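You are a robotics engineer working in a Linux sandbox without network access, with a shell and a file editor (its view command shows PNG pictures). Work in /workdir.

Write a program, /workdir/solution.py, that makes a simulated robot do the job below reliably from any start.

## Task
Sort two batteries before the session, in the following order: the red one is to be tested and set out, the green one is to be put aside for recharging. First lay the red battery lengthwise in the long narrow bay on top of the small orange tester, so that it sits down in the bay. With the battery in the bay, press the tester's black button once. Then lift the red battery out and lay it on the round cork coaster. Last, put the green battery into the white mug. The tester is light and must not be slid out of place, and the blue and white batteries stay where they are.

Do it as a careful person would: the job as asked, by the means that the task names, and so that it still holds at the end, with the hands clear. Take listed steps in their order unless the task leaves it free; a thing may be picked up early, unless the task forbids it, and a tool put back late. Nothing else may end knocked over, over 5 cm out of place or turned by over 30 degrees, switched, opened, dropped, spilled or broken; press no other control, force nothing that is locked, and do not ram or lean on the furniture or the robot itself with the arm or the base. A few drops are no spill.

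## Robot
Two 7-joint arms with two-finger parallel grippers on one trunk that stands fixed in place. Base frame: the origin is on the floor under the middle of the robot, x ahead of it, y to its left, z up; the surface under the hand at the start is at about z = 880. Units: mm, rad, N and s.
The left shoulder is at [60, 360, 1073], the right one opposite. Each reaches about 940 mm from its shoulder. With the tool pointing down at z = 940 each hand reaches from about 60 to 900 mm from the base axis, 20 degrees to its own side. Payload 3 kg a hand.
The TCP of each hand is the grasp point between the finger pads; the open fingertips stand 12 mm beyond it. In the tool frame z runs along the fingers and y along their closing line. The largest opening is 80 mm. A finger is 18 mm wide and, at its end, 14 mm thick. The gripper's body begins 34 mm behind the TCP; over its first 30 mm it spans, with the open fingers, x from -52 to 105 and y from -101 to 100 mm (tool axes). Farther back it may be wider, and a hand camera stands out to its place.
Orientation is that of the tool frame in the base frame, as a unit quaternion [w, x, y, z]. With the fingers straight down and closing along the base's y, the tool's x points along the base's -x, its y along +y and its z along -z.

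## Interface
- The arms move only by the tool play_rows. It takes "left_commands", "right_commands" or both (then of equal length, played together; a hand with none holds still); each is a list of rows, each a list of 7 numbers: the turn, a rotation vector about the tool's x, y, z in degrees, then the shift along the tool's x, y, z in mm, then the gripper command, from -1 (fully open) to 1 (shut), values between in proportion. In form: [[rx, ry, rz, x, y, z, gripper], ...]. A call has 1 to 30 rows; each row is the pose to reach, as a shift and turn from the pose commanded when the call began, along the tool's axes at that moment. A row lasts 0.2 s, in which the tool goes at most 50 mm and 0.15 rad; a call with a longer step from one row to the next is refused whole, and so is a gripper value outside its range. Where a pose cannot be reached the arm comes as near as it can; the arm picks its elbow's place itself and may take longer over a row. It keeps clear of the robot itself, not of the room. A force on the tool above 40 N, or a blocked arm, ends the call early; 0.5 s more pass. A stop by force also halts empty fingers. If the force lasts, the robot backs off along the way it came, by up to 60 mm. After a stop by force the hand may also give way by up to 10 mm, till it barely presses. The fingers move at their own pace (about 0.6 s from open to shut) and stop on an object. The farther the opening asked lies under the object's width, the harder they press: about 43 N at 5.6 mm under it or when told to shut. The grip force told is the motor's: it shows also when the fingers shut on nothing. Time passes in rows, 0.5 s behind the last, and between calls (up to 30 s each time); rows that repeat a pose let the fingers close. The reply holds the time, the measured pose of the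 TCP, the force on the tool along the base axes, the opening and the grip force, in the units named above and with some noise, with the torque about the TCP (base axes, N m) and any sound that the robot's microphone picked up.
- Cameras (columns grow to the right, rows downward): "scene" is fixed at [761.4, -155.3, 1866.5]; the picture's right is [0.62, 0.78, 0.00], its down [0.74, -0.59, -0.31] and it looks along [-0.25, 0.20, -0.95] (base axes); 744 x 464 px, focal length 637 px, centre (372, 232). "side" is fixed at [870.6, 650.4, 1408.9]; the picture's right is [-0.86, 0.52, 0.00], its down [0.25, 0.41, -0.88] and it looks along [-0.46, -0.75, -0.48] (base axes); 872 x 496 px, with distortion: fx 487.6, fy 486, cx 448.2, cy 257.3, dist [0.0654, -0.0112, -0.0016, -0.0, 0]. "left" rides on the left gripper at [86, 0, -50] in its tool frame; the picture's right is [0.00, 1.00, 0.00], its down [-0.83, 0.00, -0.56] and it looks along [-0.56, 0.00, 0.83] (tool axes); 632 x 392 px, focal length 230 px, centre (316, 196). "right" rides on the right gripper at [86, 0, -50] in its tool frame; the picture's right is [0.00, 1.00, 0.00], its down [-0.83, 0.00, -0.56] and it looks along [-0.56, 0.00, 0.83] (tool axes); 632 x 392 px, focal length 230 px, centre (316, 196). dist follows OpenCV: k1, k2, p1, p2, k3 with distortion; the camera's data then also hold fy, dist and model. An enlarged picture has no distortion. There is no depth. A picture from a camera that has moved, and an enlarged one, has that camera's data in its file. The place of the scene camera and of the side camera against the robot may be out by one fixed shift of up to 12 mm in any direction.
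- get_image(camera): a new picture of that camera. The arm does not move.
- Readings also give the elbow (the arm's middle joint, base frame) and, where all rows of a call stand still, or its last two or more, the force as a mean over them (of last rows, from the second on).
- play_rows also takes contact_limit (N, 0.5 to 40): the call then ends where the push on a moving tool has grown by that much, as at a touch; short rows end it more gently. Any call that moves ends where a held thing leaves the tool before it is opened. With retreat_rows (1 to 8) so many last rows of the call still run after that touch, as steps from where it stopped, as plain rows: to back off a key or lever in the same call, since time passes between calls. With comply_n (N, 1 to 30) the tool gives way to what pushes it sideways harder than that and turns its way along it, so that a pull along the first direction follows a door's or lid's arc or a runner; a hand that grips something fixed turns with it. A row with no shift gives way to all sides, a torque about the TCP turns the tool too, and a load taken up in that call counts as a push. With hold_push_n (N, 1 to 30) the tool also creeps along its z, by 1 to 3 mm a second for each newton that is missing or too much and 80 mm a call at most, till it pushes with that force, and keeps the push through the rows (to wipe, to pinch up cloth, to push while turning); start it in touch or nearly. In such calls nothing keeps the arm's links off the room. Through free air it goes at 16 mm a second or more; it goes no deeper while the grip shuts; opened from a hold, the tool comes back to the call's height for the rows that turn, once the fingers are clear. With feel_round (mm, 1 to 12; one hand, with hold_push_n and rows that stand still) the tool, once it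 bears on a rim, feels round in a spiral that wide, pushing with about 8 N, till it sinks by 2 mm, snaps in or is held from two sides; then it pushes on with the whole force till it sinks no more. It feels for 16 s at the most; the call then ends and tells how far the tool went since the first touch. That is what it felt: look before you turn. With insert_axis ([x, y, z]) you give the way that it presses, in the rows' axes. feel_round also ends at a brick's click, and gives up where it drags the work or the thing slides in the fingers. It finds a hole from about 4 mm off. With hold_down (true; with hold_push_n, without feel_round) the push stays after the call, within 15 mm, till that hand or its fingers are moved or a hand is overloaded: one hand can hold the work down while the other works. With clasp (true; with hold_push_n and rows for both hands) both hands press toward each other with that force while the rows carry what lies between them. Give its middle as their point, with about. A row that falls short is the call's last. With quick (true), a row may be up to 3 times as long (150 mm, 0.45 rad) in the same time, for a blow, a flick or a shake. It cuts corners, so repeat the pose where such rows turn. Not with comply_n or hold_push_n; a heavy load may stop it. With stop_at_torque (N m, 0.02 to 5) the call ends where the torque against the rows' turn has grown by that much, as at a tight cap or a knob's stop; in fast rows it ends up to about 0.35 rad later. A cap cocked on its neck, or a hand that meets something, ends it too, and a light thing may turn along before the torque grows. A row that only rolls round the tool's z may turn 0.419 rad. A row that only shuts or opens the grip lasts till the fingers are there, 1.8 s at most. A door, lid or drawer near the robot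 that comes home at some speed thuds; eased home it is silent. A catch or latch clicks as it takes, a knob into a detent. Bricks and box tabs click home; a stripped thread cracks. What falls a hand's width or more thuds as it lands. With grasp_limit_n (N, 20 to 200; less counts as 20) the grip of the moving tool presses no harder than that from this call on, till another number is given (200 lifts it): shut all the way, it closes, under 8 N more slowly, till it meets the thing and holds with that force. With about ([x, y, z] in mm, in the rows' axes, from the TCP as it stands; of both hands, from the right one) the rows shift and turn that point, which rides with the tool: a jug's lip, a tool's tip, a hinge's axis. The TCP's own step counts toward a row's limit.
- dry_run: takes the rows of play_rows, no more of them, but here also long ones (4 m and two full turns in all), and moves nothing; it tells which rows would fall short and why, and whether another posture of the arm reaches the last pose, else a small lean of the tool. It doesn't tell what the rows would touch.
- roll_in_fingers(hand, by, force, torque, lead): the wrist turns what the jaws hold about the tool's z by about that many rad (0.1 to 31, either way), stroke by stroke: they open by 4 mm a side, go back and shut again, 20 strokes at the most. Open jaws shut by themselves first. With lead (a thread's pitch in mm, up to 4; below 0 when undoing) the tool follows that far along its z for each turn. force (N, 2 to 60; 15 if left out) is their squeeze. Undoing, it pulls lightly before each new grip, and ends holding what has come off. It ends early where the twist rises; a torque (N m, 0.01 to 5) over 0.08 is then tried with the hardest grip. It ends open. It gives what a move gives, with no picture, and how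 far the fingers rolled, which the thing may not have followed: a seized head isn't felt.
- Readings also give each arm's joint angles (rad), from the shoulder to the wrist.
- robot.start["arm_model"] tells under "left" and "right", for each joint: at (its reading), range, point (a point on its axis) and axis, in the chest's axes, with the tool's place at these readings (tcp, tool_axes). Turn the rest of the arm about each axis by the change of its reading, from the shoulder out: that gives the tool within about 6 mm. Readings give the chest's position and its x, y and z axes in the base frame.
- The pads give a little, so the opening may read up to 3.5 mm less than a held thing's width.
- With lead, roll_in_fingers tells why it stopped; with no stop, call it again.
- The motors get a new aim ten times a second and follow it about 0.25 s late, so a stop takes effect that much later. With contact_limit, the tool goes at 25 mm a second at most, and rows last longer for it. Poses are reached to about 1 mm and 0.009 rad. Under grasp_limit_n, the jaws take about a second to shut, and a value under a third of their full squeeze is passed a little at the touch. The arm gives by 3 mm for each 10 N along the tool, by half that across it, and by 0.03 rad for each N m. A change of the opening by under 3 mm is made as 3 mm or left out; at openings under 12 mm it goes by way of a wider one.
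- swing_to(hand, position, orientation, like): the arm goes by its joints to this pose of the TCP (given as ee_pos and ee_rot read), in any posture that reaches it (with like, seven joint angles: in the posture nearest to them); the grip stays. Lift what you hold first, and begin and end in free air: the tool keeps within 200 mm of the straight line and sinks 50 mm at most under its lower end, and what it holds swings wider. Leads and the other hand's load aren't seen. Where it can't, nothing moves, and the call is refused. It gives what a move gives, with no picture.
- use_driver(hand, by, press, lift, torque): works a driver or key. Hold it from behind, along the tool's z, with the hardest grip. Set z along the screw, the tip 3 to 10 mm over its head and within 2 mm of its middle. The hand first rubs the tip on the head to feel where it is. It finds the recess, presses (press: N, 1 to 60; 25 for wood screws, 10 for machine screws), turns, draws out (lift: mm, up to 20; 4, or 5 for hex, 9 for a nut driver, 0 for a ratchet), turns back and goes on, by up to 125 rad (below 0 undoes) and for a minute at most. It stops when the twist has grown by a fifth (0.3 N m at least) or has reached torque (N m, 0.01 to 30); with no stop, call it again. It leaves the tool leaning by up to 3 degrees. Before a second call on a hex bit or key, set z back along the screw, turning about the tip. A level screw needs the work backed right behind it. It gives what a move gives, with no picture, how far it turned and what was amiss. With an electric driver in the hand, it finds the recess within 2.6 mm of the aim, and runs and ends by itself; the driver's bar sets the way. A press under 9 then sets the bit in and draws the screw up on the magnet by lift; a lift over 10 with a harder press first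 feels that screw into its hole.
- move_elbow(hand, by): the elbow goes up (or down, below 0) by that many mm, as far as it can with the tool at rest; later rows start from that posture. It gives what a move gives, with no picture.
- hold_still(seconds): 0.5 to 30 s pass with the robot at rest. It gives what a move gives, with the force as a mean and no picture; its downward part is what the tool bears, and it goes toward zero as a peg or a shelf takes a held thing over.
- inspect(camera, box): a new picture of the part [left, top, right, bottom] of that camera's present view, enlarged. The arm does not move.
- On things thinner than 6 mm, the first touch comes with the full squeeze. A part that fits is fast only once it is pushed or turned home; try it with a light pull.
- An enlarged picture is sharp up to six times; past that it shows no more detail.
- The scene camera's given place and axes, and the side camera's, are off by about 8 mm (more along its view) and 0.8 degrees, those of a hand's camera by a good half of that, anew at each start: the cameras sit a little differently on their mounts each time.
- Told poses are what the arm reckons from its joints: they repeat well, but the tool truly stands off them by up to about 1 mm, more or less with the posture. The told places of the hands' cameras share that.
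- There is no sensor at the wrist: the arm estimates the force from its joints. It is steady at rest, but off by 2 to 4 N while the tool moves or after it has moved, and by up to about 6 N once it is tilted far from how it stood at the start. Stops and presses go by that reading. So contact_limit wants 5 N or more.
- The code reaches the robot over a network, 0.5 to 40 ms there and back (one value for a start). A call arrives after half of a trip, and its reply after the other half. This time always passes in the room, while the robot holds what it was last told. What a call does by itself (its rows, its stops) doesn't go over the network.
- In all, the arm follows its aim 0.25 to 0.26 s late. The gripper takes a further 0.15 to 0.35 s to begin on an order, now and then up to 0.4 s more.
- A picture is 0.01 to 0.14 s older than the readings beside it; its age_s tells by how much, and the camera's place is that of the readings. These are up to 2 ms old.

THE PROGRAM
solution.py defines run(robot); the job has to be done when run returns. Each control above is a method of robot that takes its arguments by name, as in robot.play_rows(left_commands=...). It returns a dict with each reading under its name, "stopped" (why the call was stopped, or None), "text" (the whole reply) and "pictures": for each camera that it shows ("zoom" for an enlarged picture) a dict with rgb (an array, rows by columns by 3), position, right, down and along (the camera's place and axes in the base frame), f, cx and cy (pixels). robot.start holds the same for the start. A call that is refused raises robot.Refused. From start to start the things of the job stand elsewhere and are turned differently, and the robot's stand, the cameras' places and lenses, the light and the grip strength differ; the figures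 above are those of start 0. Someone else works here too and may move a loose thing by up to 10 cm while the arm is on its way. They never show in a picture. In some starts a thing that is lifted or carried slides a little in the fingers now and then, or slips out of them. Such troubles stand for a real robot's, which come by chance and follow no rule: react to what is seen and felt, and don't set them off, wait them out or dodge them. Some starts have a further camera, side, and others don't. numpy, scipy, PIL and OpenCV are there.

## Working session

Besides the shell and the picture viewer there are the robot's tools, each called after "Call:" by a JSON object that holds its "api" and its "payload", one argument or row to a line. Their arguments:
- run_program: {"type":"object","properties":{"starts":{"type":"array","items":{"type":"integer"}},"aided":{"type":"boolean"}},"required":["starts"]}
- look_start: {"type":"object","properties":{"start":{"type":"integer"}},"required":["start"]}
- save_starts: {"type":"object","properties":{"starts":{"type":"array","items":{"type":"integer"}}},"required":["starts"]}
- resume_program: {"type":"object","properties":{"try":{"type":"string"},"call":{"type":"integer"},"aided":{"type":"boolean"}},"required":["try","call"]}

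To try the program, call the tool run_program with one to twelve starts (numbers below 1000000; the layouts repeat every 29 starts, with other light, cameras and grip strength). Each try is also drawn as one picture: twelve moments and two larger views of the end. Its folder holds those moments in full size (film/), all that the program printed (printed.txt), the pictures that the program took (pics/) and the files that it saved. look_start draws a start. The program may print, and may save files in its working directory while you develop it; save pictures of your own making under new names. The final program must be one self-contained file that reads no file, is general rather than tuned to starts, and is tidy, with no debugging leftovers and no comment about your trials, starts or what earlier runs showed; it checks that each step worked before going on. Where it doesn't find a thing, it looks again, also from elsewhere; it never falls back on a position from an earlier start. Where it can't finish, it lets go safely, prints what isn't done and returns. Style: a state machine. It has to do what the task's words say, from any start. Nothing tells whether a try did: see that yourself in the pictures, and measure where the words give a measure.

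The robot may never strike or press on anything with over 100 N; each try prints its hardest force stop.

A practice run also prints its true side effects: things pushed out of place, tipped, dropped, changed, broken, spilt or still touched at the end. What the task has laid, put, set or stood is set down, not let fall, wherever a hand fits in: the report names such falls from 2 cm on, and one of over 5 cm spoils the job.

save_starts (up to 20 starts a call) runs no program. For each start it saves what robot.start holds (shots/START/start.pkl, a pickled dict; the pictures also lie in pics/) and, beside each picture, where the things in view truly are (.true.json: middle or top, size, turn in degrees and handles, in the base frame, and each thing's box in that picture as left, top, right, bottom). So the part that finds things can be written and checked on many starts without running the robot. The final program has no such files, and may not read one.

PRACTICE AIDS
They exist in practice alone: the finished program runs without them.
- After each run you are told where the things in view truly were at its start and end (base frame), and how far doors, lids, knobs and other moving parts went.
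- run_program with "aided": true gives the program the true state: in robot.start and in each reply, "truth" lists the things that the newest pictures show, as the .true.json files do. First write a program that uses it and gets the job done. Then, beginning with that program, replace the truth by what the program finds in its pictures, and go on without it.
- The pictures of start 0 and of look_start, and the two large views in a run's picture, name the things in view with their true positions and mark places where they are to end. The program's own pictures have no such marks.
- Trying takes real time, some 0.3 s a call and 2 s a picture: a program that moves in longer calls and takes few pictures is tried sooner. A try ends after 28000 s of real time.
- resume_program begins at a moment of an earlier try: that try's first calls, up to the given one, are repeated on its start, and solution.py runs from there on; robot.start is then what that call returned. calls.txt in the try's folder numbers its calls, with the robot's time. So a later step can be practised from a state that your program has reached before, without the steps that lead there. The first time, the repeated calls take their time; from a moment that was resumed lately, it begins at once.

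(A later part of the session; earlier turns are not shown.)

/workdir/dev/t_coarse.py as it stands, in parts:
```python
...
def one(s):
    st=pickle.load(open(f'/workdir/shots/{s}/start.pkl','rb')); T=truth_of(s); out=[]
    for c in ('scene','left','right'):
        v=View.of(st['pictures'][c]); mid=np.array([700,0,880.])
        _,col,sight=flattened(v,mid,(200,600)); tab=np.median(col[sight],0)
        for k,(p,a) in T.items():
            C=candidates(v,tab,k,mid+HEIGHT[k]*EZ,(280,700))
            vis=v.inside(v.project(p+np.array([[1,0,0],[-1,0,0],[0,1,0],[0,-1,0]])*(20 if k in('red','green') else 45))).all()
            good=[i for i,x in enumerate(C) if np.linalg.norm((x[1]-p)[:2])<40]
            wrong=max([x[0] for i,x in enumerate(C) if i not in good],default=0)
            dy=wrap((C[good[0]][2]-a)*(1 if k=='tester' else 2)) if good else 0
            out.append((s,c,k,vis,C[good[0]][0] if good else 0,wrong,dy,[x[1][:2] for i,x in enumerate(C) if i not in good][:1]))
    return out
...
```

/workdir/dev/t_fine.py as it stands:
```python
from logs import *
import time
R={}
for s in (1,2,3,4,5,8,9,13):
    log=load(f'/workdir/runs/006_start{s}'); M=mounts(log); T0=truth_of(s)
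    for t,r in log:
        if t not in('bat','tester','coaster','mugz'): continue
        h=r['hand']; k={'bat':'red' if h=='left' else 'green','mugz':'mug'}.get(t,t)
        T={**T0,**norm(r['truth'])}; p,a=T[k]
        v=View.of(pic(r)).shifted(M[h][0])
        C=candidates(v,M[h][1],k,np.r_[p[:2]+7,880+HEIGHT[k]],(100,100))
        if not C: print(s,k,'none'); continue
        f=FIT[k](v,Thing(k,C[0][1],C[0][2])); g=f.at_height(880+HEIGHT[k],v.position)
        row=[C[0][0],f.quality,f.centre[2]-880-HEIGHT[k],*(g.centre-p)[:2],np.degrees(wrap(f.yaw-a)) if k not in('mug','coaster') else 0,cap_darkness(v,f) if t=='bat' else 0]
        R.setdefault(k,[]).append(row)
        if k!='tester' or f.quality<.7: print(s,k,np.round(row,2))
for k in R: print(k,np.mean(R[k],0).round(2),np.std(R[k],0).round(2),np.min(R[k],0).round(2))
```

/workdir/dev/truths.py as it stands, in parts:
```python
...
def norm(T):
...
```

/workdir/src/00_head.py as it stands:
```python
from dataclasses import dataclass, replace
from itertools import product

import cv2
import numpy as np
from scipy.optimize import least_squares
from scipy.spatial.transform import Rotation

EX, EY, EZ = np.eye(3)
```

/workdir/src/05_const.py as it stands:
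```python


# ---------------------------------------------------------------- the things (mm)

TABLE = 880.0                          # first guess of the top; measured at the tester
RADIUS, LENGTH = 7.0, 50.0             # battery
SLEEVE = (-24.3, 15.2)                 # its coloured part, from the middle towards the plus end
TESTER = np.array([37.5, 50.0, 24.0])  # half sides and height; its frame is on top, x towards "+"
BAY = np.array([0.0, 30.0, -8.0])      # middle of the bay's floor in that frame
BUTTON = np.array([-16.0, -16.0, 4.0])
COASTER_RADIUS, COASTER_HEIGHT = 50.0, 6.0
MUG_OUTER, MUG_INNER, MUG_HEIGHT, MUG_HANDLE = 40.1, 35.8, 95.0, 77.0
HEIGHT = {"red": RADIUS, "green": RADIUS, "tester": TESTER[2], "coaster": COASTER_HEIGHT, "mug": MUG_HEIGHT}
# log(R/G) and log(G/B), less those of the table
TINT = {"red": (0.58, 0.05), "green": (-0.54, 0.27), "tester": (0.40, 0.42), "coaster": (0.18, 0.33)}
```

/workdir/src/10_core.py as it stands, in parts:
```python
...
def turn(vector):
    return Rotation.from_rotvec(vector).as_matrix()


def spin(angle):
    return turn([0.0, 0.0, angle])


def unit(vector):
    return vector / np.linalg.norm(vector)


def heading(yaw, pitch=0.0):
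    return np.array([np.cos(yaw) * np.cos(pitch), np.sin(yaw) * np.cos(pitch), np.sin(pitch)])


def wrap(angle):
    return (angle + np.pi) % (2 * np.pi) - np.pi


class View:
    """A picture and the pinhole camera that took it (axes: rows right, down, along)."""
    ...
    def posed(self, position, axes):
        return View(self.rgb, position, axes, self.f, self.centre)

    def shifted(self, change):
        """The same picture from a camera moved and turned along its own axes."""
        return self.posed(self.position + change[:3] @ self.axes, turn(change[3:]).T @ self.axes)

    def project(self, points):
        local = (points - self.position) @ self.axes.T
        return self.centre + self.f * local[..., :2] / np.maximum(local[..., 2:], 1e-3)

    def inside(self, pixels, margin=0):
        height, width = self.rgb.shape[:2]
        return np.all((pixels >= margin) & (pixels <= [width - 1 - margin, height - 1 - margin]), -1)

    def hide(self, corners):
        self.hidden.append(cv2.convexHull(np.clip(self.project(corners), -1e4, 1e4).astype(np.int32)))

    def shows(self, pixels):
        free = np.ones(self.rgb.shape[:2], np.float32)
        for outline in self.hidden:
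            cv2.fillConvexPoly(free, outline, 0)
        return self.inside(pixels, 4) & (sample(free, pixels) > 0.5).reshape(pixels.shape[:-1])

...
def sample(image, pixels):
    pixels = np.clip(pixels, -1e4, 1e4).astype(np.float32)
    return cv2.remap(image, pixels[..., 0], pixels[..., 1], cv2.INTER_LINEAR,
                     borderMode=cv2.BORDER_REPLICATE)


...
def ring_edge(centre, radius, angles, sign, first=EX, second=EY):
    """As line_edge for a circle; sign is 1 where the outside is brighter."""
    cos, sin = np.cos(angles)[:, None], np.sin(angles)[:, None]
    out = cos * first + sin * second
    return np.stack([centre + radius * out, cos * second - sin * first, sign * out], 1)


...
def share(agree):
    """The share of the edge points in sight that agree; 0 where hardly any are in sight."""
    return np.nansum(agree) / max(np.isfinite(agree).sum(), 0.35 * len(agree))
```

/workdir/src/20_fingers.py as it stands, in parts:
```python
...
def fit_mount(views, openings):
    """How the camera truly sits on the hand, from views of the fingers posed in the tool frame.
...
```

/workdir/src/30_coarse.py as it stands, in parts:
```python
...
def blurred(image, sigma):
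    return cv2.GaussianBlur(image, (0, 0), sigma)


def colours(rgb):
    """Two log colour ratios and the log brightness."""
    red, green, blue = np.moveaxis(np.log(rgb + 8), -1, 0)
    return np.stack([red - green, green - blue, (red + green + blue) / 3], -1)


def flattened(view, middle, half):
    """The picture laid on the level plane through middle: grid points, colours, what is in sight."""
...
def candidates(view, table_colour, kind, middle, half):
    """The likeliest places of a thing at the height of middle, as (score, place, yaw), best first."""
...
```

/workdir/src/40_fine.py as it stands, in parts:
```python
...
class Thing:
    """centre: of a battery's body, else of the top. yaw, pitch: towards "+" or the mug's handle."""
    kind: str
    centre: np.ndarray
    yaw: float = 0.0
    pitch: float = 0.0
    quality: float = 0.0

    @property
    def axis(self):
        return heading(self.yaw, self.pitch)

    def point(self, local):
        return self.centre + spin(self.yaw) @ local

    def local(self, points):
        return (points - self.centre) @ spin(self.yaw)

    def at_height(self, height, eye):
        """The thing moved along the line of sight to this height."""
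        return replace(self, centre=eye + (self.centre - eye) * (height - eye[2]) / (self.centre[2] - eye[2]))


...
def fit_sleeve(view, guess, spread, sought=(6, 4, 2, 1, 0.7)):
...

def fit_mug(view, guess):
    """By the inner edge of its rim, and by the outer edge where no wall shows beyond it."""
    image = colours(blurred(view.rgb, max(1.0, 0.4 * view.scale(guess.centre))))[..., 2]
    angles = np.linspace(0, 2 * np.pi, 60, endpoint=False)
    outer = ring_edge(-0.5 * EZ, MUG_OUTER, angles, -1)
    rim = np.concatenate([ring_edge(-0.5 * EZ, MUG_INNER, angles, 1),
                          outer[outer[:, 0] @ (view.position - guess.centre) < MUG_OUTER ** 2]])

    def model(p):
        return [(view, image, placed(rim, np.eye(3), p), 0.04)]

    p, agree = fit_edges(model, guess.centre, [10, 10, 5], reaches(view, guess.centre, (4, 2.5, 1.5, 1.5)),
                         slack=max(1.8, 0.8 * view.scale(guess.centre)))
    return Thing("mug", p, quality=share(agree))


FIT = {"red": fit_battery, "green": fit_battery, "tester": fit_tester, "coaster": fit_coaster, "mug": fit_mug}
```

```bash
cd /workdir
python - <<'E'
s=open('/workdir/src/40_fine.py').read()
s=s.replace('''    """centre: of a battery's body, else of the top. yaw, pitch: towards "+" or the mug's handle."""''','''    """centre: of a battery's body, else of the top. yaw and pitch point to the plus end."""''')
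s=s.replace('''    quality: float = 0.0

''','''    quality: float = 0.0
    handles: tuple = ()  # the ways in which a mug's handle may point

''')
s=s.replace('''def fit_mug(view, guess):''','''def handle_ways(view, top):
    """The ways in which the outline of a handle shows best, or in which the mug may hide it."""
    ring = ring_edge(top, MUG_OUTER + 2, np.linspace(0, 2 * np.pi, 24), 0)[:, 0]
    view.hide(np.concatenate([ring, ring - MUG_HEIGHT * EZ]))
    image = colours(blurred(view.rgb, 1.0)) * np.float32([2, 2, 1])
    ways, scores = np.radians(np.arange(0, 360, 7.5)), []
    for way in ways:
        loop = ring_edge(top + 46 * heading(way) - 41 * EZ, 1, np.linspace(-1.3, 1.3, 21), 0,
                         24.5 * heading(way), 29.5 * EZ)
        across = np.cross(loop[:, 1], loop[:, 0] - view.position)
        across = np.stack([across, -across]) / np.linalg.norm(across, axis=1, keepdims=True)
        within, beyond = (view.project(loop[:, 0] + out * across) for out in (5.0, 8.4))
        step = np.linalg.norm(sample(image, within) - sample(image, beyond), axis=-1)
        scores.append((np.minimum(step / 0.075, 2) - 1)[view.shows(within) & view.shows(beyond)].sum())
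    return tuple(ways[np.array(scores) > max(scores) - 14])


def fit_mug(view, guess):''')
s=s.replace('return Thing("mug", p, quality=share(agree))','return Thing("mug", p, quality=share(agree), handles=handle_ways(view, p))')
open('/workdir/src/40_fine.py','w').write(s)
s=open('/workdir/src/05_const.py').read()
s=s.replace("MUG_OUTER, MUG_INNER, MUG_HEIGHT, MUG_HANDLE = 40.1, 35.8, 95.0, 77.0","MUG_OUTER, MUG_INNER, MUG_HEIGHT, MUG_FLOOR = 40.1, 35.8, 95.0, 7.0")
s=s.replace('''# log(R/G)''','''SPAN = {"red": 42, "green": 42, "tester": 72, "coaster": 68, "mug": 90}  # half of what a close look takes in
# log(R/G)''')
open('/workdir/src/05_const.py','w').write(s)
E
cat > src/50_hand.py <<'E'


# ---------------------------------------------------------------- cameras and hands

DOWN = np.diag([-1.0, 1.0, -1.0])
TIP = 12.4            # fingertips beyond the TCP
TOUCH = 6.0           # N
HELD_WIDTH = {"end": LENGTH - 1, "side": 2 * RADIUS - 1}


class Setback(Exception):
    """A step did not work out."""


@dataclass
class Pose:
    """The fingers point down, turned by yaw, then tilted about their closing line."""
    position: np.ndarray
    yaw: float = 0.0
    tilt: float = 0.0

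    @property
    def rotation(self):
        return spin(self.yaw) @ DOWN @ turn(self.tilt * EY)

    def point(self, local):
        return self.position + local @ self.rotation.T

    def bringing(self, local, point):
        """The pose, turned like this one, that brings a point of the tool to the given one."""
        return replace(self, position=point - self.rotation @ local)

    def raised(self, by):
        return replace(self, position=self.position + by * EZ)

    def at_height(self, height):
        return self.raised(height - self.position[2])

    def towards(self, goal, part):
        return Pose(*(mine + part * (its - mine) for mine, its in zip(astuple(self), astuple(goal))))

    def gap(self, other):
        """The level distance and the turn between two poses."""
        return (np.linalg.norm((other.position - self.position)[:2]),
                np.hypot(wrap(other.yaw - self.yaw), other.tilt - self.tilt))


def block(low, high, spacing):
    """Points on the faces of a box."""
    sides = [np.linspace(a, b, int((b - a) / spacing) + 2) for a, b in zip(low, high)]
    points = np.stack(np.meshgrid(*sides), -1).reshape(-1, 3)
    return points[((points == low) | (points == high)).any(1)]


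FINGER_PARTS = [block([-9, 0, -6], [9, 14.3, TIP], 5), block([-10, 8, -34], [10, 26, -12], 8)]
HAND_BODY = np.concatenate([block([-33, -102, -105], [33, 102, -34], 11),
                            block([-53, -42, -105], [106, 42, -34], 11),
                            block([-62, -62, -190], [62, 62, -105], 20)])


def finger_parts(opening):
    return [(part + opening / 2 * EY) * [1, side, 1] for side in (1, -1) for part in FINGER_PARTS]


class Camera:
    """A camera that stands fixed."""

    def __init__(self, robot, name):
        self.robot, self.name = robot, name
        self.first = View.of(robot.start["pictures"][name])
        _, colour, sight = flattened(self.first, np.array([720, 0, TABLE]), (170, 600))
        self.table_colour = np.median(colour[sight], 0)

    def corrected(self, view):
        return view

    def outlook(self):
        """The camera as it stands now, with an old picture."""
        return self.first

    def picture(self):
        return self.corrected(View.of(self.robot.get_image(camera=self.name)["pictures"][self.name]))

    def enlarge(self, points):
        """An enlarged picture, as it is told, of the part of the view that holds the points."""
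        pixels = self.outlook().project(points)
        size = np.array(self.first.rgb.shape[1::-1])
        low, high = np.clip(pixels.min(0), 0, size), np.clip(pixels.max(0), 0, size)
        half = size * np.clip(((high - low) / size).max(), 1 / 6, 1) / 2
        middle = np.clip((low + high) / 2, half, size - half)
        box = [int(round(edge)) for edge in (*(middle - half), *(middle + half))]
        return View.of(self.robot.inspect(camera=self.name, box=box)["pictures"]["zoom"])

    def close_up(self, point, span):
        ring = ring_edge(point, span, np.linspace(0, 2 * np.pi, 12), 0)[:, 0]
        return self.corrected(self.enlarge(ring))


class Hand(Camera):
    """An arm with its gripper and the camera on it."""

    def __init__(self, robot, name):
        super().__init__(robot, name)
        self.side = 1 if name == "left" else -1
        self.shoulder = np.array([60.0, self.side * 360.0, 1073.0])
        self.rest = Pose(np.array([480.0, self.side * 420.0, 1230.0]))
        self.reply = robot.start
        self.opening = 80.0
        self.mount = ((self.first.position - self.position) @ self.rotation, self.first.axes @ self.rotation)
        self.change = np.zeros(6)
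        self.load = None  # the battery between the fingers, in the tool frame
        self.grip = None  # "end" or "side"

    def reading(self, name):
        return np.array(self.reply[f"{self.name}_{name}"], float)

    @property
    def position(self):
        return self.reading("ee_pos")

    @property
    def rotation(self):
        return Rotation.from_quat(np.roll(self.reading("ee_rot"), -1)).as_matrix()

    @property
    def pose(self):
        axes = self.rotation
        return self.unwound(Pose(self.position, np.arctan2(-axes[0, 1], axes[1, 1]),
                                 np.arctan2(axes[2, 0], -axes[2, 2])))

    def twist(self, pose):
        """About how far the last joint stands from the middle of its range."""
        out = pose.position - self.shoulder
        return wrap(pose.yaw - np.arctan2(out[1], out[0]) + self.side * np.pi / 4)

    def unwound(self, pose):
        """The pose with its yaw counted so that a turn to it stays within the last joint's range."""
        twist = self.twist(pose)
        return replace(pose, yaw=wrap(pose.yaw - twist) + twist)

    def strain(self, pose):
        """0 for an easy pose, growing near the arm's limits, infinite beyond them."""
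        along = pose.rotation[:, 2]
        wrist = pose.position - 207 * along - self.shoulder
        stretch = np.linalg.norm(wrist - 88 * unit(wrist - wrist @ along * along))
        twist = abs(self.twist(pose))
        if stretch > 714 or twist > 2.7:
            return np.inf
        return max(0, stretch - 680) / 10 + max(0, twist - 2.2) * 4

    def corrected(self, view):
        view = view.shifted(self.change)
        parts = finger_parts(float(self.reading("width")) - 1)
        if self.load:
            parts.append(self.load.centre + block([-8, -8, -8], [8, 8, 8], 16)
                         + np.array([-19, 19])[:, None, None] * self.load.axis)
        for part in parts:
            view.hide(self.position + part.reshape(-1, 3) @ self.rotation.T)
        return view

    def outlook(self):
        place, axes = self.mount
        return self.first.posed(self.position + self.rotation @ place, axes @ self.rotation.T).shifted(self.change)

    def between_fingers(self, low, high):
        """An enlarged picture of a box of the tool frame, with the camera posed in that frame."""
        return self.enlarge(self.position + block(low, high, 200) @ self.rotation.T).posed(*self.mount)

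    def calibrate(self):
        views, openings = [], []
        for opening in (14, 80):
            self.open_to(opening)
            views.append(self.between_fingers([-18, -opening / 2 - 36, -22], [18, opening / 2 + 36, 24]))
            openings.append(float(self.reading("width")))
        change, quality = fit_mount(views, openings)
        if quality < 0.55:
            raise Setback(f"the {self.name} camera does not make out its fingers")
        self.change = change

    def check_load(self):
        """Measures how the battery sits between the fingers now."""
        view = self.between_fingers(self.load.centre - [32, 34, 12], self.load.centre + [32, 34, 12])
        spread = [2, 0.1, 2, 0.01, 0.01] if self.grip == "end" else [3, 0.1, 2, 0.01, 0.15]
        load = fit_sleeve(view.shifted(self.change), self.load, spread, (8, 5, 3, 1.5, 0.7))
        if load.quality < 0.5:
            raise Setback(f"the {load.kind} battery sits askew in the fingers")
        self.load = load

    def play(self, poses, **options):
        """Goes through the poses, a row each; tells whether the call was stopped."""
        axes, grip = self.rotation, 1 - self.opening / 40
        rows = [[*np.degrees(Rotation.from_matrix(axes.T @ rotation).as_rotvec()), *(shift @ axes), grip]
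                for shift, rotation in poses]
        self.reply = self.robot.play_rows(**{f"{self.name}_commands": np.array(rows).tolist()}, **options)
        if self.load and abs(self.reading("width") - HELD_WIDTH[self.grip]) > 4:
            kind, self.load = self.load.kind, None
            raise Setback(f"the {kind} battery slipped from the fingers")
        return bool(self.reply["stopped"])

    def open_to(self, opening):
        self.opening = float(opening)
        self.play([(np.zeros(3), self.rotation)] * 4)

    def shift(self, way, step, **options):
        """A straight move from the pose last commanded; tells whether it was stopped."""
        count = int(np.clip(np.ceil(np.linalg.norm(way) / step), 1, 29))
        parts = [*np.arange(1, count + 1) / count, 1]
        return self.play([(part * way, self.rotation) for part in parts], **options)

    def go(self, goal):
        """Moves through free air, easing in and out, more slowly with a load."""
        goal, pace = self.unwound(goal), 22.0 if self.load else 42.0

        def rows_to(end):
            start = self.pose
            swing = np.hypot(end.yaw - start.yaw, end.tilt - start.tilt)
            return np.pi / 2 * max(np.linalg.norm(end.position - start.position) / pace, swing / 0.12)

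        for legs in range(int(rows_to(goal) / 26) + 1, 0, -1):
            start = self.pose
            end = start.towards(goal, 1 / legs)
            parts = (1 - np.cos(np.linspace(0, np.pi, min(int(rows_to(end)) + 3, 30))[1:])) / 2
            poses = [start.towards(end, part) for part in (*parts, 1)]
            if self.play([(pose.position - start.position, pose.rotation) for pose in poses]):
                raise Setback(f"the {self.name} arm was stopped: {self.reply['stopped']}")
        if np.linalg.norm(self.position - goal.position) > 8 or self.pose.gap(goal)[1] > 0.06:
            raise Setback(f"the {self.name} arm falls short")

    def lower(self, height):
        """Goes straight down, feeling its way; a second stop at the same height is an obstacle."""
        stop = np.inf
        while self.position[2] > height + 1 and self.shift(
                (height - self.position[2]) * EZ, 4.0, contact_limit=TOUCH):
            if stop - self.position[2] < 2:
                raise Setback(f"something is in the {self.name} hand's way")
            stop = self.position[2]

    def touch_down(self, height):
        """Comes down gently on what is expected at this height; tells how much higher it was met."""
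        self.lower(height + 5)
        if not self.shift((height - 6 - self.position[2]) * EZ, 1.2, contact_limit=TOUCH):
            raise Setback(f"the {self.name} hand finds nothing to come down on")
        return self.position[2] - height

    def let_go(self, room):
        """Opens by so much and draws the fingers up from the battery."""
        self.load = None
        self.open_to(self.reading("width") + room)
        self.shift(35 * EZ, 7.0)
E
sed -i 's/import dataclass, replace/import astuple, dataclass, replace/' src/00_head.py
cat > src/60_table.py <<'E'


# ---------------------------------------------------------------- what stands where

SEARCH_MIDDLE, SEARCH_HALF = np.array([640.0, 0.0]), (280, 760)
MARGINS = ((16, 0.0), (9, 1.0), (5, 2.5), (2.5, 5.0))  # room beside the hand, and the cost of so little


class Table:
    """The things as they were last seen."""

    def __init__(self):
        self.height = TABLE
        self.things = {}

    def support(self, point):
        """The height on which a battery at this place lies."""
        tester, coaster, mug = (self.things.get(kind) for kind in ("tester", "coaster", "mug"))
        if tester and np.all(abs(tester.local(point)[:2]) < TESTER[:2]):
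            in_bay = np.all(abs(tester.local(point) - BAY)[:2] < [8, 6])
            return tester.centre[2] + in_bay * BAY[2]
        for thing, radius, height in ((coaster, COASTER_RADIUS, COASTER_HEIGHT), (mug, MUG_INNER, MUG_FLOOR)):
            if thing and level_distance(point, thing.centre) < radius:
                return self.height + height
        return self.height

    def grounded(self, thing, eye):
        """The thing at the height that its place calls for; None if its size in the picture denies it."""
        if thing.kind == "tester":
            options = [thing]
        elif thing.kind in ("coaster", "mug"):
            options = [thing.at_height(self.height + HEIGHT[thing.kind], eye)]
        else:
            levels = self.height + RADIUS + np.array([0, COASTER_HEIGHT, TESTER[2] + BAY[2], TESTER[2]])
            options = [thing.at_height(level, eye) for level in levels]
            options = [option for option in options
                       if abs(self.support(option.centre) + RADIUS - option.centre[2]) < 3] or options
        best = min(options, key=lambda option: abs(option.centre[2] - thing.centre[2]))
        return best if abs(best.centre[2] - thing.centre[2]) < 6 + 0.06 * (eye[2] - best.centre[2]) else None

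    def skyline(self, points, margin, without):
        """The height of whatever known stands within the margin of each point."""
        heights = np.full(len(points), self.height)

        def stands(distance, top):
            np.maximum(heights, np.where(distance < margin, top, 0), out=heights)

        def box(local, half):
            return np.linalg.norm(np.maximum(abs(local[:, :2]) - half, 0), axis=1)

        for kind, thing in self.things.items():
            local, top = thing.local(points), thing.centre[2]
            if kind in without:
                continue
            if kind == "tester":
                stands(box(local, TESTER[:2]), top)
                stands(box(local - BUTTON, [7.5, 13]), top + 2 * BUTTON[2])
            elif kind == "coaster":
                stands(box(local, 0) - COASTER_RADIUS, top)
            elif kind == "mug":
                stands(box(local, 0) - MUG_OUTER, top)
                for way in thing.handles:
                    stands(box(local @ spin(way) - 58 * EX, [19, 9]), top - 4)
            else:
                stands(box(local, [LENGTH / 2, RADIUS]), top + RADIUS)
        return heights

    def floor(self, pose, opening, margin, without):
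        """The lowest heights of the TCP that the fingers, and the hand's body, allow at this pose."""
        fingers, body = pose.point(np.concatenate(finger_parts(opening))), pose.point(HAND_BODY)
        return [pose.position[2] + (self.skyline(points, room, without) + above - points[:, 2]).max()
                for points, room, above in ((fingers, 0.6 * margin, 0), (body, margin, 8))]

    def sight(self, camera, guess):
        """Takes a close look at the place; gives the thing if it is there, and notes it."""
        kind = guess.kind
        if not camera.outlook().inside(camera.outlook().project(guess.centre), 10):
            return None
        view = camera.close_up(guess.centre, SPAN[kind])
        for _, place, yaw in candidates(view, camera.table_colour, kind, guess.centre, [SPAN[kind] + 20] * 2)[:1]:
            thing = FIT[kind](view, Thing(kind, place, yaw))
            thing = self.grounded(thing, view.position) if thing.quality > 0.6 else None
            if thing:
                self.things[kind] = thing
                return thing
        return None

    def seek(self, camera, kind):
        """Looks for the thing where it was, then all over what the camera sees."""
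        thing = self.sight(camera, self.things[kind]) if kind in self.things else None
        if thing:
            return thing
        middle = np.array([*SEARCH_MIDDLE, self.height + HEIGHT[kind]])
        for _, place, yaw in candidates(camera.picture(), camera.table_colour, kind, middle, SEARCH_HALF):
            thing = self.sight(camera, Thing(kind, place, yaw))
            if thing:
                return thing
        return None

    def seated(self, battery):
        """Whether the battery lies down in the bay."""
        tester = self.things["tester"]
        off = abs(tester.local(battery.centre) - BAY - RADIUS * EZ)
        return np.all(off < [2.6, 2.4, 3]) and abs(np.sin(battery.yaw - tester.yaw)) < 0.07


def level_distance(one, other):
    return np.linalg.norm((one - other)[:2])
E
```

```text
(no output)
```

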